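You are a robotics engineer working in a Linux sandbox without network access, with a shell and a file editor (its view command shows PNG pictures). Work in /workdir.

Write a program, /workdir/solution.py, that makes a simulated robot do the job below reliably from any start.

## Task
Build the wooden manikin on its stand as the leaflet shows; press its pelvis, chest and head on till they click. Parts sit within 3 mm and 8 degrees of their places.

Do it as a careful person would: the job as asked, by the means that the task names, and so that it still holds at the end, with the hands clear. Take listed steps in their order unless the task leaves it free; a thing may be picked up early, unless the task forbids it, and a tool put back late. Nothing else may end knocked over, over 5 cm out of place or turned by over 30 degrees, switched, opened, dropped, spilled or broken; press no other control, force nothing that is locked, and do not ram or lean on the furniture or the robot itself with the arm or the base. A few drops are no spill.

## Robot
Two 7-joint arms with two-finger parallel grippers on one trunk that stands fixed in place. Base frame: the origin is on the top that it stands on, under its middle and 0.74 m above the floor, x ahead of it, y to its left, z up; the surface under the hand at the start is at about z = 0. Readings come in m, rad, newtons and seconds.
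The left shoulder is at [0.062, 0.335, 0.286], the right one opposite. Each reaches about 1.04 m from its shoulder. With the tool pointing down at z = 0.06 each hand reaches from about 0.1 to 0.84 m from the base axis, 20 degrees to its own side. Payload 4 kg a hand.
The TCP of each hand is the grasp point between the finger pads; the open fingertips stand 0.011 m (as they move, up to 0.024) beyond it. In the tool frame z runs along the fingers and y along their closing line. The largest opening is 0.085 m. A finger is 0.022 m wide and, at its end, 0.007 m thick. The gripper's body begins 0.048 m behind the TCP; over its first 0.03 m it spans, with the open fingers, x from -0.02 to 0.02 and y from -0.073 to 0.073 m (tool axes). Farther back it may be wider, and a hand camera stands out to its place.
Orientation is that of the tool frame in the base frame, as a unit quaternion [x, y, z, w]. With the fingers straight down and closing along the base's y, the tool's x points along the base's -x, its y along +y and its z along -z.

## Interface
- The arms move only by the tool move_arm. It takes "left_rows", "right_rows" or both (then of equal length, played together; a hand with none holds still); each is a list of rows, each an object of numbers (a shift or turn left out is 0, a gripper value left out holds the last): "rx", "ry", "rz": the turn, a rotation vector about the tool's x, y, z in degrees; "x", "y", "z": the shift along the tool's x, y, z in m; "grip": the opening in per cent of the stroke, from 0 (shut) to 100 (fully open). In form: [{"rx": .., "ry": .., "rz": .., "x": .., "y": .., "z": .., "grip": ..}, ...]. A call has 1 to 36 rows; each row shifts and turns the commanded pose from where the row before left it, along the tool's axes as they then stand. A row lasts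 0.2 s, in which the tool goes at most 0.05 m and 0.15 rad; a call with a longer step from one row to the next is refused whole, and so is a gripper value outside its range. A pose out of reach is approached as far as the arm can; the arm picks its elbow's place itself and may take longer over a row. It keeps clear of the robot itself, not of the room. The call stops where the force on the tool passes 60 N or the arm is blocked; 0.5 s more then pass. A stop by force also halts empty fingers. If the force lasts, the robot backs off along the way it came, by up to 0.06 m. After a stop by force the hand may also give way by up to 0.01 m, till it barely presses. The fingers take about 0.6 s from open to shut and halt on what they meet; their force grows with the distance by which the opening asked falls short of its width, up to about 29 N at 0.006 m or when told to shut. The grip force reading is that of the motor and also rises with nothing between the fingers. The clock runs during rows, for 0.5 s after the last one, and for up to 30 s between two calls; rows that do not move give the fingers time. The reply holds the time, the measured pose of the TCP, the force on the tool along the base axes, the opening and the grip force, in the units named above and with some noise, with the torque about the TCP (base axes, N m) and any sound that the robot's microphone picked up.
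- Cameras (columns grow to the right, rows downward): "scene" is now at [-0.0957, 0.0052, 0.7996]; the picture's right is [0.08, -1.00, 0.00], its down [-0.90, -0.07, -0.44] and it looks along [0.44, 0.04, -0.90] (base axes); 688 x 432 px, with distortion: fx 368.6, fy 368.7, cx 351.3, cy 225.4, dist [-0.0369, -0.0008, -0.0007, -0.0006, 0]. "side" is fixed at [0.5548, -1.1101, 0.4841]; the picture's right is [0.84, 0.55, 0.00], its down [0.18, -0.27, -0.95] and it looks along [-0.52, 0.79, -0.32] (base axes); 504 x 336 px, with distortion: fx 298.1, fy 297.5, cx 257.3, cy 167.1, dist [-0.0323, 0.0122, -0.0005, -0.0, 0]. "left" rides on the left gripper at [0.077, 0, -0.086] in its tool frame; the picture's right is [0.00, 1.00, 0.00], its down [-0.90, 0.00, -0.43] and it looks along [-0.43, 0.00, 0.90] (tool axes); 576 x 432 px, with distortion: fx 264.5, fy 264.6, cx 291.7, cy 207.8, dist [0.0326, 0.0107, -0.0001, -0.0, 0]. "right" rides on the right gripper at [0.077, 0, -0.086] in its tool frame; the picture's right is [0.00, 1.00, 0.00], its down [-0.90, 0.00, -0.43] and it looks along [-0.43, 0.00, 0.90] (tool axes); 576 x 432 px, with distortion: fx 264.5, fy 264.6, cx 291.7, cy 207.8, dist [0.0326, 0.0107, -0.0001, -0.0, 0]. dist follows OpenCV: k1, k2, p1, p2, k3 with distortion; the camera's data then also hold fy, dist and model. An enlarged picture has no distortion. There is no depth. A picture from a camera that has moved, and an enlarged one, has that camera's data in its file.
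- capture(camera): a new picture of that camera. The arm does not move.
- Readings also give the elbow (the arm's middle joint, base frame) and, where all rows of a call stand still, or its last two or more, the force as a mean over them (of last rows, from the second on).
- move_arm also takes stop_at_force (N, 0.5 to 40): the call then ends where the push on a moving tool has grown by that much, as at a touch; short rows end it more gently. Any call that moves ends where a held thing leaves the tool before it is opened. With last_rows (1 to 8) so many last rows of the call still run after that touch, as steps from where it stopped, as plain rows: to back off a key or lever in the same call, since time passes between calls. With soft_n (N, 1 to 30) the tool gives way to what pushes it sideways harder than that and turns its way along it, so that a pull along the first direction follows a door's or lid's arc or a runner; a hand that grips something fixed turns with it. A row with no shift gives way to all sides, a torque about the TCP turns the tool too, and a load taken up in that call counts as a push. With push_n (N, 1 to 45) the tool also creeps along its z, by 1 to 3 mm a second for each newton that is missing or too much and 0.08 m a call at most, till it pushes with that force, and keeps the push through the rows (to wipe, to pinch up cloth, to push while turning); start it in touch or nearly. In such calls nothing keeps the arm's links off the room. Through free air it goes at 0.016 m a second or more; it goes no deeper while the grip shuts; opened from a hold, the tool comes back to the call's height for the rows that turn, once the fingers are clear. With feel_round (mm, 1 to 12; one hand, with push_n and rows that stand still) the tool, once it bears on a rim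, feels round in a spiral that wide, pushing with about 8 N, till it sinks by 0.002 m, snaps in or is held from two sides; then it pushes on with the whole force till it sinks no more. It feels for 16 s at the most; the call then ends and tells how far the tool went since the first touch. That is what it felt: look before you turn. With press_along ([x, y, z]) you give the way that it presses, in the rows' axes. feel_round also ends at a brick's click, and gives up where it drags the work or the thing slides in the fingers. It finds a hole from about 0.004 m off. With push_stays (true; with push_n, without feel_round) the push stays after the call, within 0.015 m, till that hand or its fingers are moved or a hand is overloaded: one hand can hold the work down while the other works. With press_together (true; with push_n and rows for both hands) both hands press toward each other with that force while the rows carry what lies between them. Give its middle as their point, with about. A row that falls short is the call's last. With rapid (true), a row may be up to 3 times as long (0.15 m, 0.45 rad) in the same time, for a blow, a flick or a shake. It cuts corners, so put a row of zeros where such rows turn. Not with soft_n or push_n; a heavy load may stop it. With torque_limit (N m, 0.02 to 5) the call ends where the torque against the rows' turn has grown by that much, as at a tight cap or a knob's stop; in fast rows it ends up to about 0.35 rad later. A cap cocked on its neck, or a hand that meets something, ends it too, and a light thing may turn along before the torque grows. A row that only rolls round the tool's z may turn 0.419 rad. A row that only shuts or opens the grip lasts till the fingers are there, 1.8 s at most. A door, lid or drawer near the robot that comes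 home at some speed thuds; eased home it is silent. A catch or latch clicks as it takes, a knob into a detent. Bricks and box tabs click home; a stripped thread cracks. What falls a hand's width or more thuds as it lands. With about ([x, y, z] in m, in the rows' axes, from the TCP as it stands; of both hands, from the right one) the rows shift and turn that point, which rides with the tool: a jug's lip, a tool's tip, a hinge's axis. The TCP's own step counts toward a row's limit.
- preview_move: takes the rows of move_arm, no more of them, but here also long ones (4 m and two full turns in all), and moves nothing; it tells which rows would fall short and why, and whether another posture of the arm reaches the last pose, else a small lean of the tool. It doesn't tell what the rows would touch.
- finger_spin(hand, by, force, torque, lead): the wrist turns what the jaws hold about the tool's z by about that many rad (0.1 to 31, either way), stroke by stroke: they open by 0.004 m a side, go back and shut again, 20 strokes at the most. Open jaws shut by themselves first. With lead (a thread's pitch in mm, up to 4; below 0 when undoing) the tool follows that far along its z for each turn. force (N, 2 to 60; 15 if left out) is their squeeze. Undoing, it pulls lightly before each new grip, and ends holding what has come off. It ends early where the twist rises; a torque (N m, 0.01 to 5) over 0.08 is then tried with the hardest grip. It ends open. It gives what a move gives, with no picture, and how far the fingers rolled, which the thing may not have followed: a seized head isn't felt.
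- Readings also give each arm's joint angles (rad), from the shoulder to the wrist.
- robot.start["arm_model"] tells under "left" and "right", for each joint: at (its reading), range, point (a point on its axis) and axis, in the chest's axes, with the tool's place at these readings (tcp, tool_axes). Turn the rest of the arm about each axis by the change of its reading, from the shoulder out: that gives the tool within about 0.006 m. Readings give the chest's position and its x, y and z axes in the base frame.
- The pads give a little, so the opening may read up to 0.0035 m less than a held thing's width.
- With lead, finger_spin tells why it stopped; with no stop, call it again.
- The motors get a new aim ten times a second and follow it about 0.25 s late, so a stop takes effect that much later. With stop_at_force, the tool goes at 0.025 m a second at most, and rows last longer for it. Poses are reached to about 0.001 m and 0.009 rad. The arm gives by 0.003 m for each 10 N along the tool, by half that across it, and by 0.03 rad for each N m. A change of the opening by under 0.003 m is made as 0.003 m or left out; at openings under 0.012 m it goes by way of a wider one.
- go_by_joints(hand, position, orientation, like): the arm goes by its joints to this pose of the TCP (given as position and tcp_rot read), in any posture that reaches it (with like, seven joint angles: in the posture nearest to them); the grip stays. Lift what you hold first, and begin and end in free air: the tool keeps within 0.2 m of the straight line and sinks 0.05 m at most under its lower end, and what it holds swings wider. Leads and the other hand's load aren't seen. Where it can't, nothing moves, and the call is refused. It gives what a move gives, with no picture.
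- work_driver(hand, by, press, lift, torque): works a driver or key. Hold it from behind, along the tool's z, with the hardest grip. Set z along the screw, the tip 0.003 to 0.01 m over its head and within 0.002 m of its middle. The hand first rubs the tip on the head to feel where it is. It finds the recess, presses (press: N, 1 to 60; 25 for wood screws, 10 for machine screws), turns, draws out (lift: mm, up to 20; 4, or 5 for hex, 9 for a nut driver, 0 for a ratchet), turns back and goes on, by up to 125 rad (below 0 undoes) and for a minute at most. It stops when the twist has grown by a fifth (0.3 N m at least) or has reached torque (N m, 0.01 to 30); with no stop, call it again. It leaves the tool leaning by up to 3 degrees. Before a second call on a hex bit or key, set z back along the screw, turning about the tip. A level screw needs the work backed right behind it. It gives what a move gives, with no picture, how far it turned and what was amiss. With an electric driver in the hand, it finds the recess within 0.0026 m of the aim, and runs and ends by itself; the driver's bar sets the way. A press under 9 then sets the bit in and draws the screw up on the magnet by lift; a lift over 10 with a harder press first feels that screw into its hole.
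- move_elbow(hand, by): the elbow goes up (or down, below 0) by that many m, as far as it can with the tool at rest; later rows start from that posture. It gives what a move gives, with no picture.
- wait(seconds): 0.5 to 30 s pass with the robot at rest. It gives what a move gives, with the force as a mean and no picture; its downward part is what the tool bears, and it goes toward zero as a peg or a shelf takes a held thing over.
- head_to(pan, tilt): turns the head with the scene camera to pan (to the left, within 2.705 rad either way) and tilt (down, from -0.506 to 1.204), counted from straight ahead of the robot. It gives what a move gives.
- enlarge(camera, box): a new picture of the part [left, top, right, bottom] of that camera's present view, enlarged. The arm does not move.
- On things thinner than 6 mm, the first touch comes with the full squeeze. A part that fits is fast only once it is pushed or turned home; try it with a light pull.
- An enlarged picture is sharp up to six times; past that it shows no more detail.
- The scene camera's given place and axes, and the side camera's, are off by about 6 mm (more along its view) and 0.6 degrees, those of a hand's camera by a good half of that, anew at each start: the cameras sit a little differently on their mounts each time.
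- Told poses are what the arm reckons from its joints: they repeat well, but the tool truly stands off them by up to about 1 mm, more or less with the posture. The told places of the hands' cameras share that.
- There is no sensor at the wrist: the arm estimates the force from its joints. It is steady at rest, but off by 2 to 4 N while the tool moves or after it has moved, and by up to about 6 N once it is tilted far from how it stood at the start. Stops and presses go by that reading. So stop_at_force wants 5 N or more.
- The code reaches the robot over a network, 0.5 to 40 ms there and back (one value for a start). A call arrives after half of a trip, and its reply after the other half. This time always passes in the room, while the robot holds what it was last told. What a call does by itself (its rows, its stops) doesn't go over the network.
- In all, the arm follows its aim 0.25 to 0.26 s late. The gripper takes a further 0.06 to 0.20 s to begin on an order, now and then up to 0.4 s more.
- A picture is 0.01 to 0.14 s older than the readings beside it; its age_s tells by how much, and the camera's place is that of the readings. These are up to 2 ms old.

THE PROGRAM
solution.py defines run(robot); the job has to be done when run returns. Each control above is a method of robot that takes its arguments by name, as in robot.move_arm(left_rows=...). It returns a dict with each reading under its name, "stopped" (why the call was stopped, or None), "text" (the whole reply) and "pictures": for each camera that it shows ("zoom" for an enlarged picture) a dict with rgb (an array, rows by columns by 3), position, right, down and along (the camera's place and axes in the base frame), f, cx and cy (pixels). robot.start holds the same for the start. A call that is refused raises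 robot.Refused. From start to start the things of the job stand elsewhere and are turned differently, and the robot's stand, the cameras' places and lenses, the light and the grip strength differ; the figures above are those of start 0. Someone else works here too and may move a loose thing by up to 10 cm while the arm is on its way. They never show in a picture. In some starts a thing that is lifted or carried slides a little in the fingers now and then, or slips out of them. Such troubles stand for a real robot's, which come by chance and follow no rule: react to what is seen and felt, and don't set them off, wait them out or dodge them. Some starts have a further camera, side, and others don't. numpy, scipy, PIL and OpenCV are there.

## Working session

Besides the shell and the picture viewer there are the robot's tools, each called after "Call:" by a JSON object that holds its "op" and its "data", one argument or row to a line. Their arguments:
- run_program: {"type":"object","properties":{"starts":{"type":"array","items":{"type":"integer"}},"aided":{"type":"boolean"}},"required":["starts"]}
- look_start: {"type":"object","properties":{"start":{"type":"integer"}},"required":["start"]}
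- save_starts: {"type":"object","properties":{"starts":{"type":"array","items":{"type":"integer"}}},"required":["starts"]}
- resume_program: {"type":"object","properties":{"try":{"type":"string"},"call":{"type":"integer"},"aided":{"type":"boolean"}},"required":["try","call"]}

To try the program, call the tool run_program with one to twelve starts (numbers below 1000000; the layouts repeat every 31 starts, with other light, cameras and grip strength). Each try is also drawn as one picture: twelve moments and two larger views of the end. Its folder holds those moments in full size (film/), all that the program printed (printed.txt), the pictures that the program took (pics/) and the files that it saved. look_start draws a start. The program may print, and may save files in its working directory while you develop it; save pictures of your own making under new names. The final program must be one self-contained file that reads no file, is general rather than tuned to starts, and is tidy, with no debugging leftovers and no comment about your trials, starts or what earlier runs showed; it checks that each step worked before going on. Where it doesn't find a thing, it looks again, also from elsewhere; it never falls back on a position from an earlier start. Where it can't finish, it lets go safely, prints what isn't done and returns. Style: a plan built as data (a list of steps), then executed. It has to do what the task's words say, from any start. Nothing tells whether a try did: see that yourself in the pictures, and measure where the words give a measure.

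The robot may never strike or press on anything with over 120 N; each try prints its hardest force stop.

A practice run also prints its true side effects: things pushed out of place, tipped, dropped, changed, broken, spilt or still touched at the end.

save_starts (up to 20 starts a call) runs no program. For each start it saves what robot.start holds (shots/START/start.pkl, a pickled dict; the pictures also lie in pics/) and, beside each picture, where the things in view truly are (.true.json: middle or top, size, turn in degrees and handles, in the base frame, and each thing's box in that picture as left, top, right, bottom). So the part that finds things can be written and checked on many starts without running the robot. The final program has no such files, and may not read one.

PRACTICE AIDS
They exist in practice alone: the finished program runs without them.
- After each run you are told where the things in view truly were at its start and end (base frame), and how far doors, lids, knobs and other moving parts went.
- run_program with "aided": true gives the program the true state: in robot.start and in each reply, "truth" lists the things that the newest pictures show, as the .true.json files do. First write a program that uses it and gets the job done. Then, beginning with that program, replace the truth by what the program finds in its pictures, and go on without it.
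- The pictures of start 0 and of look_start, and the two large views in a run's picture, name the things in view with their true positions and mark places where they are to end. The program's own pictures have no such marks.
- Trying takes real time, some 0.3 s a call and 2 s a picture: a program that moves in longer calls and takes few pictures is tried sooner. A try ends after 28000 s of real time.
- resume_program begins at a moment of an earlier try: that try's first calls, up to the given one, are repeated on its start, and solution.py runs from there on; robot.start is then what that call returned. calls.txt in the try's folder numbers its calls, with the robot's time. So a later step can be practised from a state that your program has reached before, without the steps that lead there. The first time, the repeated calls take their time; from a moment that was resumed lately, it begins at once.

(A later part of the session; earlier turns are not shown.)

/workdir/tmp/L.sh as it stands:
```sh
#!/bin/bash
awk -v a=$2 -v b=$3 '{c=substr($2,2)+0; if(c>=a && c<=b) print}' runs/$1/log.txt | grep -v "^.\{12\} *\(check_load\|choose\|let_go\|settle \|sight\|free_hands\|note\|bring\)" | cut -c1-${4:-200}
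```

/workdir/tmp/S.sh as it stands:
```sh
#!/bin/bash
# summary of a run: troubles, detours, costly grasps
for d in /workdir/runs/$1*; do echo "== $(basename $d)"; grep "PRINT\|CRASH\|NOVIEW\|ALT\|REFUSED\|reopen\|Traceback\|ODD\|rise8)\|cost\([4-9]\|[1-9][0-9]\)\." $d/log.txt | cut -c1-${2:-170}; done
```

Call:
{"op": "run_program", "data": {
  "starts": [43,45,46,47,48,49,50,51,52,53,54,55]
}}

```text
start 43: the program ran to its end; ended at 1583 s after 1058 calls; force stops 0; side effects: none; picture: runs/030_start43/film.png
truly, at the start (base frame, m): manikin shin middle [0.443, 0.339, 0.036], turned 44.0 degrees; manikin thigh middle [0.393, 0.467, 0.036], turned 37.0 degrees; manikin foot middle [0.408, 0.18, 0.016], turned -72.0 degrees; manikin shin middle [0.35, 0.181, 0.05], turned -4.0 degrees; manikin thigh middle [0.409, 0.255, 0.011], turned -98.0 degrees; manikin waist middle [0.165, 0.442, 0.009], turned 96.0 degrees; manikin upper arm middle [0.404, 0.627, 0.008], turned 55.0 degrees; manikin forearm middle [0.281, 0.247, 0.052], turned -90.0 degrees; manikin upper arm middle [0.399, 0.38, 0.008], turned 104.0 degrees; manikin forearm middle [0.281, 0.177, 0.052], turned -90.0 degrees; manikin pelvis middle [0.384, 0.762, 0.013], turned 122.0 degrees; manikin chest middle [0.143, 0.207, 0.017], turned -97.0 degrees; manikin head middle [0.121, 0.7, 0.014], turned 158.0 degrees; top rail middle [0.288, -0.075, 0.007], turned 0.0 degrees; manikin leaflet middle [0.605, 0.403, 0.133], turned -91.0 degrees; window mount middle [0.37, -0.23, 0.053], turned -90.0 degrees
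truly, at the end (base frame, m): manikin foot middle [0.24, 0.457, 0.026], turned -90.0 degrees; manikin shin middle [0.25, 0.423, 0.067], turned 44.0 degrees; manikin thigh middle [0.25, 0.423, 0.128], turned 30.0 degrees; manikin foot middle [0.241, 0.423, 0.026], turned -90.0 degrees; manikin shin middle [0.25, 0.457, 0.067], turned 73.0 degrees; manikin thigh middle [0.25, 0.456, 0.128], turned -139.0 degrees; manikin waist middle [0.25, 0.44, 0.198], turned 90.0 degrees; manikin upper arm middle [0.251, 0.375, 0.245], turned -90.0 degrees; manikin forearm middle [0.251, 0.345, 0.281], turned -89.0 degrees; manikin upper arm middle [0.25, 0.505, 0.245], turned 90.0 degrees; manikin forearm middle [0.249, 0.536, 0.281], turned -90.0 degrees; manikin pelvis middle [0.25, 0.44, 0.188], turned -90.0 degrees; manikin chest middle [0.25, 0.44, 0.243], turned -90.0 degrees; manikin head middle [0.25, 0.44, 0.289], turned 66.0 degrees; peg board middle [0.283, 0.63, 0.021], turned -90.0 degrees; frame side middle [0.297, -0.475, 0.051], turned 0.0 degrees

start 45: the program ran to its end; ended at 1364 s after 949 calls; force stops 0; side effects: none; picture: runs/030_start45/film.png
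truly, at the start (base frame, m): manikin foot middle [0.155, 0.833, 0.016], turned -62.0 degrees; manikin shin middle [0.348, 0.548, 0.036], turned 55.0 degrees; manikin thigh middle [0.375, 0.599, 0.036], turned 100.0 degrees; manikin foot middle [0.168, 0.271, 0.016], turned 158.0 degrees; manikin shin middle [0.424, 0.373, 0.036], turned 117.0 degrees; manikin thigh middle [0.152, 0.457, 0.036], turned -68.0 degrees; manikin waist middle [0.148, 0.597, 0.009], turned 176.0 degrees; manikin upper arm middle [0.296, 0.733, 0.022], turned -33.0 degrees; manikin forearm middle [0.281, 0.347, 0.052], turned -90.0 degrees; manikin upper arm middle [0.355, 0.253, 0.021], turned -109.0 degrees; manikin forearm middle [0.281, 0.277, 0.052], turned -90.0 degrees; manikin pelvis middle [0.236, 0.882, 0.013], turned 91.0 degrees; manikin chest middle [0.416, 0.494, 0.017], turned -70.0 degrees; manikin head middle [0.418, 0.674, 0.014], turned 110.0 degrees; top rail middle [0.288, 0.025, 0.007], turned 0.0 degrees; window mount middle [0.37, -0.13, 0.053], turned -90.0 degrees
truly, at the end (base frame, m): manikin foot middle [0.241, 0.523, 0.026], turned -90.0 degrees; manikin shin middle [0.25, 0.557, 0.067], turned -157.0 degrees; manikin thigh middle [0.25, 0.523, 0.128], turned 63.0 degrees; manikin foot middle [0.241, 0.557, 0.026], turned -90.0 degrees; manikin shin middle [0.25, 0.523, 0.067], turned 138.0 degrees; manikin thigh middle [0.25, 0.557, 0.128], turned -83.0 degrees; manikin waist middle [0.25, 0.541, 0.198], turned -135.0 degrees; manikin upper arm middle [0.25, 0.605, 0.245], turned 90.0 degrees; manikin forearm middle [0.25, 0.636, 0.281], turned -89.0 degrees; manikin upper arm middle [0.25, 0.475, 0.245], turned -90.0 degrees; manikin forearm middle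 [0.25, 0.444, 0.281], turned -90.0 degrees; manikin pelvis middle [0.25, 0.54, 0.188], turned -89.0 degrees; manikin chest middle [0.25, 0.54, 0.243], turned -90.0 degrees; manikin head middle [0.25, 0.54, 0.289], turned 169.0 degrees; peg board middle [0.283, 0.73, 0.021], turned -90.0 degrees; manikin stand middle [0.25, 0.54, 0.086], turned -90.0 degrees

start 46: the program ran to its end; ended at 1488 s after 996 calls; force stops 0; side effects: none; picture: runs/030_start46/film.png
truly, at the start (base frame, m): manikin foot middle [0.149, 0.666, 0.016], turned -127.0 degrees; manikin shin middle [0.352, 0.7, 0.05], turned 50.0 degrees; manikin thigh middle [0.36, 0.508, 0.036], turned 121.0 degrees; manikin foot middle [0.429, 0.641, 0.016], turned -103.0 degrees; manikin shin middle [0.142, 0.306, 0.036], turned -42.0 degrees; manikin thigh middle [0.131, 0.435, 0.036], turned 53.0 degrees; manikin waist middle [0.16, 0.833, 0.009], turned -6.0 degrees; manikin upper arm middle [0.349, 0.819, 0.021], turned -180.0 degrees; manikin forearm middle [0.308, 0.32, 0.052], turned -94.0 degrees; manikin upper arm middle [0.234, 0.231, 0.021], turned 41.0 degrees; manikin forearm middle [0.303, 0.25, 0.052], turned -94.0 degrees; manikin pelvis middle [0.11, 0.609, 0.013], turned -156.0 degrees; manikin chest middle [0.389, 0.371, 0.031], turned 83.0 degrees; manikin head middle [0.441, 0.783, 0.014], turned -161.0 degrees; top rail middle [0.288, 0.025, 0.007], turned 0.0 degrees; window mount middle [0.37, -0.13, 0.053], turned -90.0 degrees
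truly, at the end (base frame, m): manikin foot middle [0.241, 0.557, 0.026], turned -90.0 degrees; manikin shin middle [0.251, 0.557, 0.067], turned 121.0 degrees; manikin thigh middle [0.25, 0.523, 0.128], turned 61.0 degrees; manikin foot middle [0.241, 0.523, 0.026], turned -90.0 degrees; manikin shin middle [0.25, 0.523, 0.067], turned -113.0 degrees; manikin thigh middle [0.251, 0.557, 0.128], turned 132.0 degrees; manikin waist middle [0.25, 0.54, 0.198], turned 154.0 degrees; manikin upper arm middle [0.25, 0.475, 0.245], turned -90.0 degrees; manikin forearm middle [0.25, 0.636, 0.281], turned -89.0 degrees; manikin upper arm middle [0.25, 0.605, 0.245], turned 90.0 degrees; manikin forearm middle [0.25, 0.444, 0.281], turned -90.0 degrees; manikin pelvis middle [0.25, 0.54, 0.188], turned -90.0 degrees; manikin chest middle [0.25, 0.54, 0.243], turned -90.0 degrees; manikin head middle [0.25, 0.54, 0.289], turned -68.0 degrees; peg board middle [0.295, 0.72, 0.021], turned -88.0 degrees; manikin stand middle [0.25, 0.54, 0.086], turned -90.0 degrees

start 47: the program ran to its end; ended at 1558 s after 976 calls; force stops 0; side effects: none; picture: runs/030_start47/film.png
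truly, at the start (base frame, m): manikin foot middle [0.202, 0.297, 0.03], turned -87.0 degrees; manikin shin middle [0.399, 0.335, 0.036], turned 36.0 degrees; manikin thigh middle [0.245, 0.146, 0.011], turned -154.0 degrees; manikin foot middle [0.382, -0.031, 0.016], turned -52.0 degrees; manikin shin middle [0.358, 0.209, 0.036], turned -171.0 degrees; manikin thigh middle [0.17, 0.007, 0.014], turned -157.0 degrees; manikin waist middle [0.291, 0.408, 0.009], turned -107.0 degrees; manikin upper arm middle [0.112, 0.119, 0.008], turned 106.0 degrees; manikin forearm middle [0.163, -0.133, 0.052], turned -79.0 degrees; manikin upper arm middle [0.376, -0.117, 0.008], turned 97.0 degrees; manikin forearm middle [0.176, -0.202, 0.052], turned -79.0 degrees; manikin pelvis middle [0.171, 0.41, 0.014], turned 145.0 degrees; manikin chest middle [0.242, -0.193, 0.031], turned -73.0 degrees; manikin head middle [0.068, 0.207, 0.014], turned 140.0 degrees; manikin leaflet middle [0.542, 0.007, 0.133], turned -93.0 degrees; peg board middle [0.233, 0.28, 0.021], turned -90.0 degrees
truly, at the end (base frame, m): manikin foot middle [0.191, 0.073, 0.026], turned -89.0 degrees; manikin shin middle [0.2, 0.073, 0.067], turned -102.0 degrees; manikin thigh middle [0.2, 0.107, 0.128], turned 85.0 degrees; manikin foot middle [0.19, 0.107, 0.026], turned -91.0 degrees; manikin shin middle [0.2, 0.107, 0.067], turned 86.0 degrees; manikin thigh middle [0.2, 0.073, 0.128], turned -175.0 degrees; manikin waist middle [0.2, 0.091, 0.198], turned -92.0 degrees; manikin upper arm middle [0.2, 0.155, 0.245], turned 90.0 degrees; manikin forearm middle [0.2, 0.186, 0.281], turned -90.0 degrees; manikin upper arm middle [0.2, 0.025, 0.245], turned -90.0 degrees; manikin forearm middle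 [0.2, -0.006, 0.281], turned -90.0 degrees; manikin pelvis middle [0.2, 0.09, 0.188], turned -90.0 degrees; manikin chest middle [0.2, 0.09, 0.243], turned -90.0 degrees; manikin head middle [0.2, 0.09, 0.289], turned -19.0 degrees; acrylic pane middle [0.28, -0.58, 0.053], turned -90.0 degrees; frame side middle [0.247, -0.76, 0.051], turned 0.0 degrees

start 48: the program ran to its end; ended at 1431 s after 1053 calls; force stops 0; side effects: none; picture: runs/030_start48/film.png
truly, at the start (base frame, m): manikin foot middle [0.278, 0.872, 0.016], turned -170.0 degrees; manikin shin middle [0.437, 0.46, 0.036], turned 150.0 degrees; manikin thigh middle [0.131, 0.69, 0.011], turned 82.0 degrees; manikin foot middle [0.417, 0.62, 0.016], turned 123.0 degrees; manikin shin middle [0.343, 0.503, 0.036], turned 101.0 degrees; manikin thigh middle [0.331, 0.572, 0.036], turned 90.0 degrees; manikin waist middle [0.219, 0.695, 0.023], turned 17.0 degrees; manikin upper arm middle [0.115, 0.543, 0.008], turned 21.0 degrees; manikin forearm middle [0.258, 0.358, 0.052], turned -90.0 degrees; manikin upper arm middle [0.152, 0.312, 0.015], turned 47.0 degrees; manikin forearm middle [0.258, 0.288, 0.052], turned -90.0 degrees; manikin pelvis middle [0.363, 0.842, 0.013], turned 20.0 degrees; manikin chest middle [0.267, 0.192, 0.017], turned -174.0 degrees; manikin head middle [0.185, 0.809, 0.028], turned 0.0 degrees; top rail middle [0.288, 0.025, 0.007], turned 0.0 degrees; window mount middle [0.37, -0.13, 0.053], turned -90.0 degrees
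truly, at the end (base frame, m): manikin foot middle [0.24, 0.523, 0.026], turned -90.0 degrees; manikin shin middle [0.25, 0.523, 0.067], turned 175.0 degrees; manikin thigh middle [0.25, 0.557, 0.128], turned 103.0 degrees; manikin foot middle [0.24, 0.557, 0.026], turned -90.0 degrees; manikin thigh middle [0.25, 0.523, 0.128], turned 62.0 degrees; manikin waist middle [0.25, 0.541, 0.198], turned -22.0 degrees; manikin upper arm middle [0.25, 0.476, 0.245], turned -90.0 degrees; manikin forearm middle [0.248, 0.636, 0.281], turned -90.0 degrees; manikin upper arm middle [0.25, 0.605, 0.245], turned 90.0 degrees; manikin forearm middle [0.25, 0.445, 0.281], turned -89.0 degrees; manikin pelvis middle [0.25, 0.541, 0.188], turned -89.0 degrees; manikin chest middle [0.25, 0.541, 0.243], turned -90.0 degrees; manikin head middle [0.25, 0.541, 0.289], turned -49.0 degrees; peg board middle [0.264, 0.72, 0.021], turned -90.0 degrees; manikin stand middle [0.25, 0.541, 0.086], turned -90.0 degrees

start 49: the program ran to its end; ended at 1813 s after 1156 calls; force stops 0; side effects: none; picture: runs/030_start49/film.png
truly, at the start (base frame, m): manikin foot middle [0.235, 0.233, 0.03], turned -154.0 degrees; manikin shin middle [0.419, 0.338, 0.036], turned 58.0 degrees; manikin thigh middle [0.115, 0.076, 0.036], turned -75.0 degrees; manikin foot middle [0.279, -0.023, 0.03], turned 145.0 degrees; manikin shin middle [0.161, 0.077, 0.036], turned -104.0 degrees; manikin thigh middle [0.235, -0.204, 0.036], turned 129.0 degrees; manikin waist middle [0.288, 0.474, 0.009], turned -55.0 degrees; manikin upper arm middle [0.389, 0.404, 0.008], turned 93.0 degrees; manikin forearm middle [0.238, -0.071, 0.052], turned -87.0 degrees; manikin upper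 arm middle [0.43, 0.041, 0.008], turned -161.0 degrees; manikin forearm middle [0.241, -0.141, 0.052], turned -87.0 degrees; manikin pelvis middle [0.418, 0.126, 0.013], turned 24.0 degrees; manikin chest middle [0.127, -0.133, 0.018], turned 172.0 degrees; manikin head middle [0.236, 0.282, 0.028], turned -108.0 degrees; manikin leaflet middle [0.601, 0.225, 0.133], turned -97.0 degrees; peg board middle [0.24, -0.068, 0.021], turned -87.0 degrees
truly, at the end (base frame, m): manikin foot middle [0.24, 0.123, 0.026], turned -91.0 degrees; manikin shin middle [0.25, 0.123, 0.067], turned 73.0 degrees; manikin thigh middle [0.25, 0.157, 0.128], turned -76.0 degrees; manikin foot middle [0.241, 0.157, 0.026], turned -90.0 degrees; manikin shin middle [0.25, 0.157, 0.067], turned 70.0 degrees; manikin thigh middle [0.25, 0.123, 0.128], turned 83.0 degrees; manikin waist middle [0.25, 0.14, 0.198], turned 164.0 degrees; manikin upper arm middle [0.25, 0.075, 0.245], turned -90.0 degrees; manikin forearm middle [0.25, 0.235, 0.281], turned -88.0 degrees; manikin upper arm middle [0.25, 0.205, 0.245], turned 90.0 degrees; manikin forearm middle [0.25, 0.044, 0.281], turned -89.0 degrees; manikin pelvis middle [0.25, 0.14, 0.188], turned -90.0 degrees; manikin chest middle [0.25, 0.14, 0.243], turned -90.0 degrees; manikin head middle [0.25, 0.14, 0.289], turned 130.0 degrees; frame side middle [0.297, -0.71, 0.051], turned 0.0 degrees; frame side middle [0.297, -0.775, 0.051], turned 0.0 degrees

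start 50: the program ran to its end; ended at 2419 s after 1079 calls; force stops 0; side effects: mk pelvis is still touched; picture: runs/030_start50/film.png
truly, at the start (base frame, m): manikin foot middle [0.261, 0.744, 0.024], turned 171.0 degrees; manikin shin middle [0.162, 0.521, 0.036], turned -12.0 degrees; manikin thigh middle [0.391, 0.533, 0.036], turned -80.0 degrees; manikin foot middle [0.433, 0.175, 0.016], turned 88.0 degrees; manikin shin middle [0.219, 0.113, 0.036], turned -46.0 degrees; manikin thigh middle [0.142, 0.207, 0.012], turned 77.0 degrees; manikin waist middle [0.344, 0.763, 0.009], turned -119.0 degrees; manikin upper arm middle [0.359, 0.439, 0.008], turned -143.0 degrees; manikin forearm middle [0.272, 0.213, 0.052], turned -98.0 degrees; manikin upper arm middle [0.277, 0.3, 0.022], turned 62.0 degrees; manikin forearm middle [0.262, 0.144, 0.052], turned -98.0 degrees; manikin pelvis middle [0.317, 0.577, 0.027], turned -28.0 degrees; manikin chest middle [0.158, 0.114, 0.021], turned -90.0 degrees; manikin head middle [0.084, 0.615, 0.014], turned 145.0 degrees; peg board middle [0.283, 0.63, 0.021], turned -90.0 degrees; top rail middle [0.288, -0.075, 0.007], turned 0.0 degrees
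truly, at the end (base frame, m): manikin foot middle [0.24, 0.457, 0.026], turned -90.0 degrees; manikin shin middle [0.25, 0.457, 0.067], turned 51.0 degrees; manikin thigh middle [0.25, 0.423, 0.128], turned -86.0 degrees; manikin foot middle [0.24, 0.423, 0.026], turned -91.0 degrees; manikin shin middle [0.25, 0.423, 0.067], turned -45.0 degrees; manikin thigh middle [0.249, 0.457, 0.128], turned 146.0 degrees; manikin waist middle [0.344, 0.763, 0.009], turned -119.0 degrees; manikin upper arm middle [0.359, 0.439, 0.008], turned -143.0 degrees; manikin forearm middle [0.272, 0.213, 0.052], turned -98.0 degrees; manikin upper arm middle [0.277, 0.3, 0.022], turned 62.0 degrees; manikin forearm middle [0.262, 0.144, 0.052], turned -98.0 degrees; manikin pelvis middle [0.191, 0.667, 0.359], turned -111.0 degrees; manikin chest middle [0.158, 0.114, 0.021], turned -90.0 degrees; manikin head middle [0.084, 0.615, 0.014], turned 145.0 degrees; peg board middle [0.283, 0.63, 0.021], turned -90.0 degrees; frame side middle [0.297, -0.475, 0.051], turned 0.0 degrees

start 51: the program ran to its end; ended at 2331 s after 1321 calls; force stops 0; side effects: none; picture: runs/030_start51/film.png
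truly, at the start (base frame, m): manikin foot middle [0.216, 0.322, 0.03], turned -108.0 degrees; manikin shin middle [0.39, 0.368, 0.036], turned 70.0 degrees; manikin thigh middle [0.393, 0.133, 0.036], turned -174.0 degrees; manikin foot middle [0.377, -0.188, 0.016], turned -71.0 degrees; manikin shin middle [0.438, 0.138, 0.036], turned 147.0 degrees; manikin thigh middle [0.185, -0.019, 0.05], turned -151.0 degrees; manikin waist middle [0.396, 0.299, 0.009], turned 42.0 degrees; manikin upper arm middle [0.131, 0.244, 0.008], turned -30.0 degrees; manikin forearm middle [0.253, -0.044, 0.052], turned -90.0 degrees; manikin upper arm middle [0.124, -0.103, 0.008], turned 78.0 degrees; manikin forearm middle [0.252, -0.114, 0.052], turned -90.0 degrees; manikin pelvis middle [0.149, 0.458, 0.013], turned -120.0 degrees; manikin chest middle [0.368, -0.066, 0.019], turned -54.0 degrees; manikin head middle [0.325, 0.477, 0.014], turned 163.0 degrees; manikin leaflet middle [0.611, 0.132, 0.133], turned -86.0 degrees; peg board middle [0.255, -0.041, 0.021], turned -90.0 degrees
truly, at the end (base frame, m): manikin foot middle [0.241, 0.157, 0.026], turned -90.0 degrees; manikin shin middle [0.25, 0.123, 0.067], turned -2.0 degrees; manikin thigh middle [0.25, 0.123, 0.128], turned 148.0 degrees; manikin foot middle [0.241, 0.123, 0.026], turned -91.0 degrees; manikin shin middle [0.25, 0.157, 0.067], turned -40.0 degrees; manikin thigh middle [0.25, 0.157, 0.128], turned -139.0 degrees; manikin waist middle [0.25, 0.14, 0.198], turned -56.0 degrees; manikin upper arm middle [0.25, 0.205, 0.245], turned 90.0 degrees; manikin forearm middle [0.25, 0.235, 0.281], turned -90.0 degrees; manikin upper arm middle [0.25, 0.075, 0.245], turned -90.0 degrees; manikin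 forearm middle [0.25, 0.044, 0.281], turned -90.0 degrees; manikin pelvis middle [0.25, 0.14, 0.188], turned -90.0 degrees; manikin chest middle [0.25, 0.14, 0.243], turned -90.0 degrees; manikin head middle [0.25, 0.14, 0.289], turned 22.0 degrees; frame side middle [0.297, -0.71, 0.051], turned 0.0 degrees; frame side middle [0.297, -0.775, 0.051], turned 0.0 degrees

start 52: the program ran to its end; ended at 1762 s after 1077 calls; force stops 0; side effects: none; picture: runs/030_start52/film.png
truly, at the start (base frame, m): manikin foot middle [0.127, 0.117, 0.016], turned -102.0 degrees; manikin shin middle [0.304, 0.476, 0.036], turned -104.0 degrees; manikin thigh middle [0.373, 0.19, 0.036], turned 107.0 degrees; manikin foot middle [0.308, -0.207, 0.016], turned -138.0 degrees; manikin shin middle [0.418, 0.135, 0.036], turned -60.0 degrees; manikin thigh middle [0.157, 0.257, 0.036], turned 138.0 degrees; manikin upper arm middle [0.423, 0.279, 0.008], turned 176.0 degrees; manikin forearm middle [0.278, -0.049, 0.052], turned -86.0 degrees; manikin upper arm middle [0.427, -0.098, 0.008], turned 106.0 degrees; manikin forearm middle [0.284, -0.119, 0.052], turned -86.0 degrees; manikin pelvis middle [0.174, 0.326, 0.017], turned 20.0 degrees; manikin chest middle [0.114, -0.069, 0.017], turned 175.0 degrees; manikin head middle [0.267, 0.388, 0.028], turned -102.0 degrees; peg board middle [0.28, -0.046, 0.021], turned -86.0 degrees; manikin leaflet middle [0.583, 0.061, 0.133], turned -88.0 degrees; peg board middle [0.283, 0.33, 0.021], turned -90.0 degrees
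truly, at the end (base frame, m): manikin foot middle [0.241, 0.157, 0.026], turned -90.0 degrees; manikin shin middle [0.25, 0.157, 0.067], turned 102.0 degrees; manikin thigh middle [0.25, 0.122, 0.128], turned 95.0 degrees; manikin foot middle [0.24, 0.123, 0.026], turned -91.0 degrees; manikin shin middle [0.25, 0.123, 0.067], turned -60.0 degrees; manikin thigh middle [0.25, 0.157, 0.128], turned -133.0 degrees; manikin waist middle [0.25, 0.14, 0.198], turned -23.0 degrees; manikin upper arm middle [0.25, 0.205, 0.245], turned 90.0 degrees; manikin forearm middle [0.249, 0.236, 0.281], turned -90.0 degrees; manikin upper arm middle [0.25, 0.075, 0.245], turned -90.0 degrees; manikin forearm middle [0.251, 0.044, 0.281], turned -89.0 degrees; manikin pelvis middle [0.25, 0.14, 0.188], turned -90.0 degrees; manikin chest middle [0.25, 0.14, 0.243], turned -90.0 degrees; manikin head middle [0.25, 0.14, 0.289], turned 71.0 degrees; frame side middle [0.297, -0.71, 0.051], turned 0.0 degrees; frame side middle [0.297, -0.775, 0.051], turned 0.0 degrees

start 53: the program ran to its end; ended at 1818 s after 1168 calls; force stops 0; side effects: none; picture: runs/030_start53/film.png
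truly, at the start (base frame, m): manikin foot middle [0.377, 0.576, 0.016], turned -25.0 degrees; manikin shin middle [0.065, 0.435, 0.036], turned -127.0 degrees; manikin thigh middle [0.071, 0.692, 0.036], turned 117.0 degrees; manikin foot middle [0.318, 0.246, 0.016], turned 56.0 degrees; manikin shin middle [0.236, 0.405, 0.05], turned -69.0 degrees; manikin thigh middle [0.315, 0.615, 0.036], turned 159.0 degrees; manikin waist middle [0.266, 0.774, 0.023], turned 56.0 degrees; manikin upper arm middle [0.179, 0.931, 0.008], turned -178.0 degrees; manikin forearm middle [0.282, 0.365, 0.052], turned -94.0 degrees; manikin upper arm middle [0.198, 0.297, 0.021], turned -166.0 degrees; manikin forearm middle [0.278, 0.295, 0.052], turned -94.0 degrees; manikin pelvis middle [0.201, 0.785, 0.027], turned 11.0 degrees; manikin chest middle [0.077, 0.55, 0.017], turned -142.0 degrees; manikin head middle [0.082, 0.752, 0.014], turned 123.0 degrees; ball and cone sketch middle [0.36, -0.08, 0.053], turned -90.0 degrees; window mount middle [0.32, -0.08, 0.053], turned -90.0 degrees
truly, at the end (base frame, m): manikin foot middle [0.19, 0.573, 0.026], turned -90.0 degrees; manikin shin middle [0.2, 0.607, 0.067], turned -157.0 degrees; manikin thigh middle [0.2, 0.607, 0.128], turned 156.0 degrees; manikin foot middle [0.191, 0.607, 0.026], turned -91.0 degrees; manikin shin middle [0.2, 0.573, 0.067], turned -40.0 degrees; manikin thigh middle [0.2, 0.573, 0.128], turned 60.0 degrees; manikin waist middle [0.2, 0.59, 0.198], turned 47.0 degrees; manikin upper arm middle [0.2, 0.655, 0.245], turned 90.0 degrees; manikin forearm middle [0.201, 0.686, 0.281], turned -90.0 degrees; manikin upper arm middle [0.2, 0.525, 0.245], turned -90.0 degrees; manikin forearm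 middle [0.2, 0.495, 0.281], turned -88.0 degrees; manikin pelvis middle [0.2, 0.59, 0.188], turned -90.0 degrees; manikin chest middle [0.2, 0.59, 0.243], turned -90.0 degrees; manikin head middle [0.2, 0.59, 0.289], turned -6.0 degrees; manikin stand middle [0.2, 0.59, 0.086], turned -90.0 degrees; peg board middle [0.253, 0.799, 0.021], turned -111.0 degrees

start 54: the program ran to its end; ended at 1845 s after 914 calls; force stops 0; side effects: none; picture: runs/030_start54/film.png
truly, at the start (base frame, m): manikin foot middle [0.429, 0.452, 0.016], turned -178.0 degrees; manikin shin middle [0.427, 0.397, 0.036], turned 137.0 degrees; manikin thigh middle [0.271, 0.803, 0.051], turned 10.0 degrees; manikin foot middle [0.25, 0.4, 0.03], turned -51.0 degrees; manikin shin middle [0.346, 0.576, 0.036], turned -35.0 degrees; manikin thigh middle [0.444, 0.66, 0.036], turned 19.0 degrees; manikin waist middle [0.325, 0.871, 0.009], turned 116.0 degrees; manikin upper arm middle [0.404, 0.583, 0.008], turned -76.0 degrees; manikin forearm middle [0.294, 0.36, 0.052], turned -90.0 degrees; manikin upper arm middle [0.166, 0.231, 0.008], turned 120.0 degrees; manikin forearm middle [0.294, 0.29, 0.052], turned -90.0 degrees; manikin pelvis middle [0.246, 0.676, 0.027], turned -123.0 degrees; manikin chest middle [0.381, 0.295, 0.031], turned 158.0 degrees; manikin head middle [0.128, 0.782, 0.014], turned 105.0 degrees; window mount middle [0.37, -0.13, 0.053], turned -90.0 degrees; ball and cone sketch middle [0.41, -0.13, 0.053], turned -90.0 degrees
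truly, at the end (base frame, m): manikin foot middle [0.24, 0.558, 0.026], turned -91.0 degrees; manikin shin middle [0.25, 0.523, 0.067], turned 113.0 degrees; manikin thigh middle [0.25, 0.558, 0.128], turned -41.0 degrees; manikin foot middle [0.24, 0.524, 0.026], turned -89.0 degrees; manikin shin middle [0.25, 0.558, 0.067], turned 52.0 degrees; manikin thigh middle [0.25, 0.523, 0.128], turned 170.0 degrees; manikin waist middle [0.325, 0.871, 0.009], turned 116.0 degrees; manikin upper arm middle [0.404, 0.583, 0.008], turned -76.0 degrees; manikin forearm middle [0.294, 0.36, 0.052], turned -90.0 degrees; manikin upper arm middle [0.166, 0.231, 0.008], turned 120.0 degrees; manikin forearm middle [0.294, 0.29, 0.052], turned -90.0 degrees; manikin pelvis middle [0.25, 0.541, 0.188], turned -90.0 degrees; manikin chest middle [0.381, 0.295, 0.031], turned 158.0 degrees; manikin head middle [0.128, 0.782, 0.014], turned 105.0 degrees; peg board middle [0.26, 0.762, 0.03], turned -93.0 degrees; manikin stand middle [0.25, 0.541, 0.086], turned -90.0 degrees

start 55: the program ran to its end; ended at 1275 s after 889 calls; force stops 0; side effects: none; picture: runs/030_start55/film.png
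truly, at the start (base frame, m): manikin foot middle [0.443, 0.292, 0.016], turned 179.0 degrees; manikin shin middle [0.187, 0.352, 0.036], turned 87.0 degrees; manikin thigh middle [0.423, 0.093, 0.036], turned 180.0 degrees; manikin foot middle [0.229, -0.112, 0.03], turned -118.0 degrees; manikin shin middle [0.431, -0.175, 0.036], turned 118.0 degrees; manikin thigh middle [0.159, -0.212, 0.036], turned -95.0 degrees; manikin waist middle [0.122, 0.108, 0.009], turned -22.0 degrees; manikin upper arm middle [0.416, 0.172, 0.008], turned -116.0 degrees; manikin forearm middle [0.278, -0.155, 0.052], turned -91.0 degrees; manikin upper arm middle [0.411, -0.022, 0.008], turned 156.0 degrees; manikin forearm middle [0.277, -0.225, 0.052], turned -91.0 degrees; manikin pelvis middle [0.338, 0.345, 0.017], turned 4.0 degrees; manikin chest middle [0.366, -0.234, 0.031], turned -174.0 degrees; manikin head middle [0.407, 0.237, 0.014], turned 166.0 degrees; manikin leaflet middle [0.604, 0.09, 0.133], turned -84.0 degrees; peg board middle [0.283, 0.23, 0.021], turned -90.0 degrees
truly, at the end (base frame, m): manikin foot middle [0.24, 0.057, 0.026], turned -90.0 degrees; manikin shin middle [0.25, 0.022, 0.067], turned 7.0 degrees; manikin thigh middle [0.25, 0.022, 0.128], turned -166.0 degrees; manikin foot middle [0.24, 0.023, 0.026], turned -90.0 degrees; manikin shin middle [0.25, 0.057, 0.067], turned -117.0 degrees; manikin thigh middle [0.25, 0.056, 0.128], turned -51.0 degrees; manikin waist middle [0.25, 0.04, 0.198], turned -53.0 degrees; manikin upper arm middle [0.25, -0.025, 0.245], turned -90.0 degrees; manikin forearm middle [0.25, -0.056, 0.281], turned -89.0 degrees; manikin upper arm middle [0.25, 0.105, 0.245], turned 90.0 degrees; manikin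 forearm middle [0.25, 0.135, 0.281], turned -90.0 degrees; manikin pelvis middle [0.25, 0.04, 0.188], turned -90.0 degrees; manikin chest middle [0.25, 0.04, 0.243], turned -90.0 degrees; manikin head middle [0.25, 0.04, 0.289], turned -2.0 degrees; acrylic pane middle [0.33, -0.63, 0.053], turned -90.0 degrees; frame base middle [0.235, -0.65, 0.073], turned -90.0 degrees
```

```bash
cd /workdir; tmp/S.sh 030_start50 200; tmp/S.sh 030_start54 200
```

```text
== 030_start50
  229 c74    pick G(right foot@[432.21 174.24  15.93] w5.8 gap10.8 cost4.4 z[-0.15 -0.13 -0.98] rise8)
  305 c160   pick G(left foot@[261.71 744.68  23.09] w5.9 gap10.9 cost5.1 z[-0.   -0.11 -0.99] rise14)
  389 c236      fit27 fit_load ALT15/43 shin d[ -3.1  -0.5 -13.4] r[-1.2  5.9 -0.3] 24-0/29,0-3/23 a0.77 
  493 c338      fit46 fit_load ALT16/43 thigh d[-12.5  -1.3 -12.7] r[ 0.9 11.   0.9] 50-9/71,0-1/6 a0.78 
  519 c361   pick G(right thigh@[141.63 207.55  10.43] w23.4 gap32.4 cost2.4 z[-0.03  0.02 -1.  ] rise8)
  608 c440   pick G(left pelvis@[317.19 577.44  26.84] w57.8 gap62.8 cost3.8 z[ 0.12  0.13 -0.98] rise8)
  642 c466   pick G(left pelvis@[423.76 256.14  13.18] w57.8 gap62.8 cost3.5 z[-0.22  0.49 -0.84] rise8)
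  723 c559  PRINT Trouble at 'press the pelvis till it clicks': the left hand was stopped: None.
  752 c578    reopen put on the pelvis
 1063 c631  PRINT Trouble at 'put on the pelvis': no pelvis is to be seen.
 1331 c705  PRINT Trouble at 'put on the pelvis': no pelvis is to be seen.
 1365 c716      > REFUSED go_by_joints go_by_joints was refused: it found no way there; nothing moved {'hand': '', 'position': array([0.17, 0.48, 0.27]), 'orientation': array([-0.07,  0.75, -0.4 ,  0.
 1371 c720      > REFUSED go_by_joints go_by_joints was refused: it found no way there; nothing moved {'hand': '', 'position': array([0.19, 0.66, 0.41]), 'orientation': array([ 0.98, -0.18,  0.02, -0.
 1604 c779  PRINT Trouble at 'put on the pelvis': no pelvis is to be seen.
 1852 c861  PRINT Trouble at 'put on the pelvis': no pelvis is to be seen.
 2074 c934  PRINT Trouble at 'put on the pelvis': no pelvis is to be seen.
 2086 c935      > REFUSED go_by_joints go_by_joints was refused: it found no way there; nothing moved {'hand': '', 'position': array([0.22, 0.58, 0.21]), 'orientation': array([ 0.33,  0.8 , -0.32,  0.
 2353 c1008 PRINT Trouble at 'put on the pelvis': no pelvis is to be seen.
 2587 c1078 PRINT Trouble at 'put on the pelvis': no pelvis is to be seen.
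 2598 c1079 PRINT Not done: put on the pelvis; press the pelvis till it clicks; put on the waist; put on the chest; press the chest till it clicks; put on the head; press the head till it clicks; put 
== 030_start54
  164 c78    pick G(left foot@[249.32 400.07  29.11] w6.0 gap11.0 cost5.8 z[-0.54 -0.3  -0.79] rise14)
  222 c133   pick G(left foot@[428.73 451.19  14.53] w5.8 gap10.8 cost4.0 z[ 0.01 -0.   -1.  ] rise8)
  308 c237     fit24 fit_load ALT3/4 shin d[0.2 0.2 3.1] r[0.4 4.3 0.3] 64-1/87 a0.91 
  465 c397     fit50 fit_load ALT9/10 thigh d[-0.7  0.3  0.6] r[  3.2 -12.6   1. ] 78-0/80 a0.93 
  489 c406     fit52 fit_load ALT22/23 thigh d[-1.  -0.1  0.5] r[  3.6 -13.2   0.6] 74-0/78,56-2/127 a0.94 
  529 c452  PRINT Trouble at 'put on the pelvis': the pelvis is no longer where it was.
  831 c602  PRINT Trouble at 'put on the waist': no waist is to be seen.
 1047 c654  PRINT Trouble at 'put on the waist': no waist is to be seen.
 1233 c706  PRINT Trouble at 'put on the waist': no waist is to be seen.
 1388 c757  PRINT Trouble at 'put on the waist': no waist is to be seen.
 1538 c809  PRINT Trouble at 'put on the waist': no waist is to be seen.
 1674 c861  PRINT Trouble at 'put on the waist': no waist is to be seen.
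 1808 c913  PRINT Trouble at 'put on the waist': no waist is to be seen.
 1818 c914  PRINT Not done: put on the waist; put on the chest; press the chest till it clicks; put on the head; press the head till it clicks; put on the left upper arm; put on the right upper arm; p
```

```bash
cd /workdir && for s in 43 45 46 47 48 49 51 52 53 55; do tmp/S.sh 030_start$s 150 | grep -v "rise8)\|REFUSED"; done
```

```text
== 030_start43
  218 c88   PRINT Trouble at 'put on the left foot': the foot does not lie as it seemed to.
 1180 c1058 PRINT The manikin is built.
== 030_start45
  220 c145   pick G(left foot@[167.79 270.15  14.  ] w5.7 gap10.7 cost4.8 z[-0.49  0.06 -0.87] rise14)
  863 c736   pick G(left upper arm@[296.62 734.06  20.24] w16.3 gap30.3 cost4.7 z[-0.01  0.03 -1.  ] rise16)
 1077 c949  PRINT The manikin is built.
== 030_start46
  642 c542      fit68 fit_load ALT22/23 waist d[ 0.9 -0.1 -1.9] r[  0.6 -26.8   1.7] 75-0/77,37-1/55 a0.94 
  647 c546      fit72 fit_load ALT7/8 waist d[ 1.8 -0.5 -3.2] r[ -0.1 -26.2   1.4] 72-1/74,63-0/63,24-10/55 a0.91 
  659 c550      fit76 fit_load ALT22/23 waist d[ 1.6 -0.5 -3. ] r[  0.2 -26.4   1.3] 74-0/74,64-0/64,50-21/86,36-6/54 a0.87 
  844 c705      NOVIEW right
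 1179 c996  PRINT The manikin is built.
== 030_start47
  265 c153   pick G(right foot@[381.33 -30.68  15.77] w5.9 gap10.9 cost4.7 z[ 0.34 -0.36 -0.87] rise14)
  440 c362       ODD ['right hand out of reach, approached as far as the arm can: row 2 (row 2: the arm would meet the other arm; short by 0.004 m and
  440 c363       ODD ['right hand out of reach, approached as far as the arm can: row 1 (row 1: the arm would meet the other arm; short by 0.011 m and
  440 c363  PRINT Trouble at 'put on the right shin': the right hand falls short of its goal.
  567 c457   pick G(left thigh@[244.56 145.97  10.83] w23.5 gap28.5 cost4.7 z[-0.34  0.   -0.94] rise17)
  613 c502   pick G(left pelvis@[170.   410.77  13.02] w57.8 gap62.8 cost4.9 z[-0.44 -0.85 -0.29] rise23)
 1176 c976  PRINT The manikin is built.
== 030_start48
  164 c76    pick G(left foot@[278.36 872.67  15.37] w5.6 gap10.6 cost6.0 z[ 0.1   0.58 -0.81] rise14)
  328 c240      fit21 fit_load ALT3/43 shin d[-0.  -0.   2.7] r[-0.   3.2  0.5] 35-8/67 a0.75 
  394 c301      fit35 fit_load ALT6/7 shin d[ 3.3  1.5 -4. ] r[ 0.6 -0.  -0.7] 17-1/28,33-0/47 a0.89 
  399 c305      fit39 fit_load ALT6/7 shin d[ 1.8  1.9 -3.2] r[ 0.9 -1.7 -0.5] 17-1/30,98-9/132,29-0/50 a0.90 
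  675 c576      fit83 fit_load ALT1/2 chest d[ 4.5 -1.1  1.3] r[ 1.4 -0.6 -3.4] 296-22/348 a0.92 
  684 c579      fit85 fit_load ALT1/2 chest d[ 5.  -1.3  1.3] r[ 1.4 -0.4 -3.5] 325-12/349,165-29/195 a0.91 
  692 c590   pick G(left chest@[414.45 219.15  17.15] w50.3 gap55.3 cost4.0 z[-0.35 -0.36 -0.86] rise19)
  874 c794   pick G(left upper arm@[151.35 312.64  15.24] w16.0 gap21.0 cost5.9 z[ 0.01  0.72 -0.7 ] rise16)
  890 c812      fit116 fit_load ALT1/2 upper arm d[ 3.3 -0.2  2.1] r[-0.3  3.   0.3] 67-1/112 a0.91 
  900 c819      fit118 fit_load ALT4/5 upper arm d[4.4 0.1 1.4] r[ 1.4 -1.1  0.8] 66-0/108,75-1/84 a0.95 
  950 c837      NOVIEW right
  970 c838      NOVIEW right
  993 c839      NOVIEW right
 1105 c965      fit138 fit_load ALT6/7 forearm d[ 2.1  0.9 -2.3] r[1.2 0.  0.2] 9-4/18,71-0/76,22-0/65 a0.92 
 1181 c1053 PRINT The manikin is built.
== 030_start49
  392 c288       ODD ['right hand out of reach, approached as far as the arm can: row 4 (row 4: the arm would meet the other arm; short by 0.007 m and
  392 c289       ODD ['right hand out of reach, approached as far as the arm can: row 1 (row 1: the arm would meet the other arm; short by 0.009 m and
  442 c321      NOVIEW right
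  550 c419  PRINT Trouble at 'put on the pelvis': the left hand was stopped: stopped in row 2 (left hand): the held thing left the tool; the commanded
  650 c476      fit61 fit_load ALT7/43 pelvis d[ 2.2  0.2 -6.4] r[-0.1 -2.3 -0.1] 6-0/223 a0.67 
  791 c611   pick G(left chest@[ 127.56 -132.95   17.51] w50.3 gap59.3 cost4.1 z[ 0.14 -0.44 -0.89] rise19)
  805 c629  PRINT Trouble at 'put on the chest': the left arm was stopped on its way: stopped (left hand): the held thing left the tool; the commanded
 1007 c822      fit111 fit_load ALT1/2 upper arm d[1.1 0.3 1.2] r[-0.2  5.4 -1.9] 49-0/49 a0.90 
 1221 c1042 PRINT Trouble at 'put on the right forearm': the left arm was stopped on its way: stopped (left hand): the held thing left the tool; the c
 1239 c1054   fit155 locate ALT1/6 forearm d[0.1 0.1 0.9] r[-0.   2.  29.8] 0-10/130,2-197/199,3-50/212 a0.04 | upper arm d[ 0.3  0.4 -0.1] r[ 0.  -0.
 1245 c1059   fit157 locate ALT3/6 forearm d[0.6 0.2 1.6] r[ 0.   4.4 59.4] 0-10/133,2-196/198,3-55/213,3-169/211 a0.03 | upper arm d[ 0.3  0.2 -0.3] 
 1343 c1156 PRINT The manikin is built.
== 030_start51
  280 c163   pick G(left foot@[ 383.04 -176.78   16.68] w7.0 gap12.0 cost4.7 z[ 0.42 -0.44 -0.79] rise14)
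  407 c301  PRINT Trouble at 'put on the right shin': the right arm was stopped on its way: stopped (right hand): the held thing left the tool; the co
  493 c358  PRINT Trouble at 'put on the right shin': the right hand was stopped: stopped in row 3 (right hand): the held thing left the tool; the com
  857 c689   pick G(left chest@[368.15 -65.77  18.01] w50.3 gap55.3 cost5.6 z[ 0.24  0.49 -0.84] rise19)
  958 c794      fit102 fit_load ALT4/43 head d[3.2 0.1 4.1] r[0.2 1.8 0. ] 4-7/41 a0.43 
 1107 c937  PRINT Trouble at 'put on the right upper arm': the right arm has no free way.
 1168 c976  PRINT Trouble at 'put on the right upper arm': the right arm has no free way.
 1230 c1016 PRINT Trouble at 'put on the right upper arm': the right arm has no free way.
 1289 c1056 PRINT Trouble at 'put on the right upper arm': the right arm has no free way.
 1343 c1095 PRINT Trouble at 'put on the right upper arm': the right arm has no free way.
 1417 c1147 PRINT Trouble at 'put on the right upper arm': the right arm was stopped on its way: stopped (right hand): the held thing left the tool; t
 1569 c1321 PRINT The manikin is built.
== 030_start52
  674 c521  PRINT Trouble at 'put on the pelvis': the left arm was stopped on its way: stopped (left hand): the held thing left the tool; the commande
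  754 c583     fit68 fit_load ALT9/10 pelvis d[-2.4  0.4  0.5] r[ 0.6 -1.6  0.3] 207-21/242 a0.89 
  763 c583     NOVIEW right
  763 c583     fit70 fit_load ALT9/10 pelvis d[-2.4  0.4  0.5] r[ 0.6 -1.6  0.3] 207-21/242 a0.89 
 1097 c819      fit104 fit_load ALT4/43 head d[3.6 0.  4.1] r[-0.   1.3  0.1] 21-5/70 a0.71 
 1338 c1077 PRINT The manikin is built.
== 030_start53
  409 c146   pick G(left foot@[409.64 283.51  16.58] w5.7 gap10.7 cost7.9 z[ 0.21  0.29 -0.93] rise14)
  457 c173      NOVIEW right
  589 c272      NOVIEW right
 1299 c954    fit122 set_down ALT1/2 upper arm d[ 1.9 -7.1 -4. ] r[39.7 -3.3 -1.3] 51-82/219,166-18/214 a0.68 
 1299 c954  PRINT Trouble at 'put on the right upper arm': the upper arm did not stay as it was set down.
 1510 c1168 PRINT The manikin is built.
== 030_start55
  227 c133   pick G(left foot@[442.97 291.62  15.99] w7.6 gap12.6 cost6.2 z[-0.11  0.46 -0.88] rise14)
  947 c889  PRINT The manikin is built.
```

```bash
cd /workdir && tmp/L.sh 030_start50 485 632 230
```

```text
  660 c486      fit70 fit_load pelvis d[ 0.2 -0.1 -0.2] r[ 0.1  0.1 -0. ] 158-20/184 a0.86 
  663 c488      > move_arm left {'stop_at_force': 5} None [] pos [334.9 584.3  34.2] F [ 1.4 -0.7  6.3]
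  666 c493    fit71 set_down pelvis d[0.4 0.4 0.5] r[ 0.  -0.1 -0.3] 220-4/234,175-29/212 a0.91 
  666 c493   pick G(left pelvis@[331.4  595.66  46.08] w57.8 gap62.8 cost1.1 z[-0.04  0.12 -0.99] rise23)
  674 c500    fit72 pick pelvis d[ 0.7 -0.3 -0.1] r[-0.  -0.1  0.2] 195-6/212,222-3/227 a0.97 
  675 c502      > move_arm left {'stop_at_force': 8} None [] pos [332.7 594.4  36.5] F [0.7 1.5 0. ]
  679 c509     fit73 fit_load pelvis d[-1.1 -0.4  0.7] r[-0.1  2.5  0.2] 170-13/216 a0.90 
  679 c509   seat left put on the pelvis 
  683 c512      fit74 fit_load pelvis d[ 0.3 -0.1 -0.2] r[ 0.  -0.3 -0.1] 110-1/230 a0.94 
  684 c513    thread left put on the pelvis 
  692 c518      fit75 measure pelvis d[ 0.3 -0.  -0.4] r[0.2 1.9 0.2] 117-6/148,73-1/192 a0.94 | thigh d[-0.3  0.7 -0.5] r[-0.3 -0.1  0.1] 81-3/87,99-2/101 a0.94 | thigh d[0.  0.4 0. ] r[ 0.1  0.1 -0.1] 118-10/128,90-8/100 a0.90 d
  699 c522      fit76 measure pelvis d[ 0.5  0.1 -0.4] r[0.2 1.8 0.2] 122-6/154,120-8/173,74-1/192 a0.94 | thigh d[-0.1  0.8 -0.6] r[-0.3 -0.1 -0.2] 79-4/86,72-2/74,98-2/101 a0.95 | thigh d[ 0.3  0.5 -0. ] r[ 0.1  0.2 -0.1] 119-10
  708 c540     settled in 7 miss [ 0.27 -0.08  0.33] rot [ 0.05 -0.04 -0.27] exact [251.23 441.98 195.92]
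  709 c541       > move_arm left {'stop_at_force': 6} None [] pos [251.2 440.3 191.2] F [0.  1.2 1.7]
  710 c543     fit77 measure pelvis d[ 0.1  0.1 -0. ] r[-0.   0.3 -0.2] 72-1/175,95-5/141 a0.94 | thigh d[ 0.2 -0.1 -0.1] r[-0.   0.  -0.1] 84-6/90,84-2/87 a0.93 | thigh d[ 0.2 -0.  -0.2] r[-0.   0.1 -0.1] 82-5/87,84-14/99 a0.87 d
  711 c544     height_left 12.7 exact [251.72 442.2  191.04]
  712 c545       > move_arm left {'stop_at_force': 6} None [] pos [251.1 440.1 180.4] F [0.6 0.8 3.7]
  713 c547     fit78 measure pelvis d[ 0.1  0.  -0. ] r[ 0.   0.3 -0.3] 94-0/170,85-1/122 a0.96 | thigh d[ 0.1 -0.1 -0.1] r[-0.   0.   0.2] 75-2/77,68-1/69 a0.94 | thigh d[ 0.2 -0.  -0.2] r[-0.1  0.1 -0. ] 71-3/74,74-3/77 a0.93 do
  714 c548     height_left 1.9 exact [251.51 441.95 180.04]
  720 c556   check_seat put on the pelvis 
  720 c556    fit79 locate pelvis d[ 0.3 -0.3  1.9] r[-0.1  0.  -0.1] 154-0/155,191-0/191 a0.98 | thigh d[-0.1  0.6 -0.3] r[-0.5 -0.1  0.2] 55-1/56,72-1/73 a0.94 | thigh d[0.4 0.2 0. ] r[ 0.   0.2 -0. ] 52-2/54,73-2/76 a0.93 doubt
  720 c556  press put on the pelvis
  723 c559   !! Trouble the left hand was stopped: None
  723 c559  PRINT Trouble at 'press the pelvis till it clicks': the left hand was stopped: None.
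  723 c559  recover
  724 c561   review
  728 c563    fit80 locate foot d[-0.1  0.1 -0.1] r[-0.1 -0.1 -0.1] 32-4/39 a0.79 | stand d[-0.1  0.2 -0.4] r[ 0. -0.  0.] 42-0/42 a0.89 doubt 0.992
  728 c563    fit81 locate foot d[ 0.2 -0.3 -0.4] r[0.7 0.3 0.2] 59-7/75 a0.83 | stand d[-0.3  0.2 -0.4] r[-0. -0.  0.] 40-0/40 a0.88 doubt 0.936
  728 c563    fit82 locate shin d[-0.3  0.3 -1.2] r[-0.3 -0.4 -0. ] 41-6/47 a0.80 | foot d[-0.1  0.1 -0.1] r[-0.  -0.  -0.1] 32-4/39 a0.79 doubt 1.132
  728 c563    fit83 locate shin d[ 0.   0.  -0.3] r[ 0.  -0.2 -0. ] 40-0/40 a0.88 | foot d[ 0.  -0.  -0.4] r[0.1 0.1 0.2] 59-5/74 a0.86 doubt 1.062
  729 c563    fit84 locate thigh d[-0.1 -0.   0.3] r[ 0. -0. -0.] 19-0/19 a0.81 | shin d[-0.1  0.3 -0.5] r[-0.1 -0.1  0. ] 41-4/45 a0.82 doubt 1.374
  729 c563    fit85 locate thigh d[-0.3 -0.1  0.1] r[ 0.1 -0.4 -0. ] 40-0/57 a0.88 | shin d[ 0.1  0.2 -0.2] r[ 0.  -0.2 -0. ] 40-0/40 a0.88 doubt 1.349
  729 c563    fit86 locate pelvis d[-0.  0. -0.] r[-0. -0.  0.] 1-173/196 a0.04 | thigh d[-0.2 -0.   0.1] r[ 0. -0. -0.] 20-0/20 a0.81 | thigh d[-0.1  0.  -0.1] r[ 0.1 -0.3 -0. ] 40-0/58 a0.88 doubt 1.437
  737 c568    fit87 locate pelvis d[0.3 0.2 0.5] r[-0.1  0.4  0. ] 0-178/197,21-79/231 a0.09 | thigh d[-0.3  0.  -0.3] r[ 0.3 -0.  -0.1] 21-0/21,65-2/67 a0.92 | thigh d[-0.3  0.   0.3] r[-0.  -0.4  0. ] 41-0/58,87-0/89 a0.96 doubt
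  744 c573    fit88 locate pelvis d[ 0.6 -0.1  0.7] r[ 0.3  1.6 -0.5] 1-174/197,20-78/230,2-204/206 a0.06 | thigh d[-0.2 -0.  -0.3] r[ 0.2 -0.  -0.2] 21-0/21,64-4/68,68-1/69 a0.94 | thigh d[-0.1  0.   0. ] r[ 0.1 -0.4 -0.2] 40-0/5
  752 c578    fit89 locate pelvis d[ 0.5 -0.1  0.5] r[ 0.2  1.5 -0.4] 1-173/196,18-80/231,2-204/206,0-202/204 a0.04 | thigh d[-0.1 -0.1 -0.4] r[ 0.2 -0.  -0.2] 21-0/21,66-3/69,69-0/69,14-2/16 a0.94 | thigh d[-0.1 -0.  -0.1] r[ 0.1
  752 c578    reopen put on the pelvis
  752 c578   survey 
 1063 c631   found 7 of 8 views 32 ['pelvis']
 1063 c631  put put on the pelvis
 1063 c631    !! Trouble no pelvis is to be seen
 1063 c631  PRINT Trouble at 'put on the pelvis': no pelvis is to be seen.
 1063 c631  recover
 1063 c631   review
```

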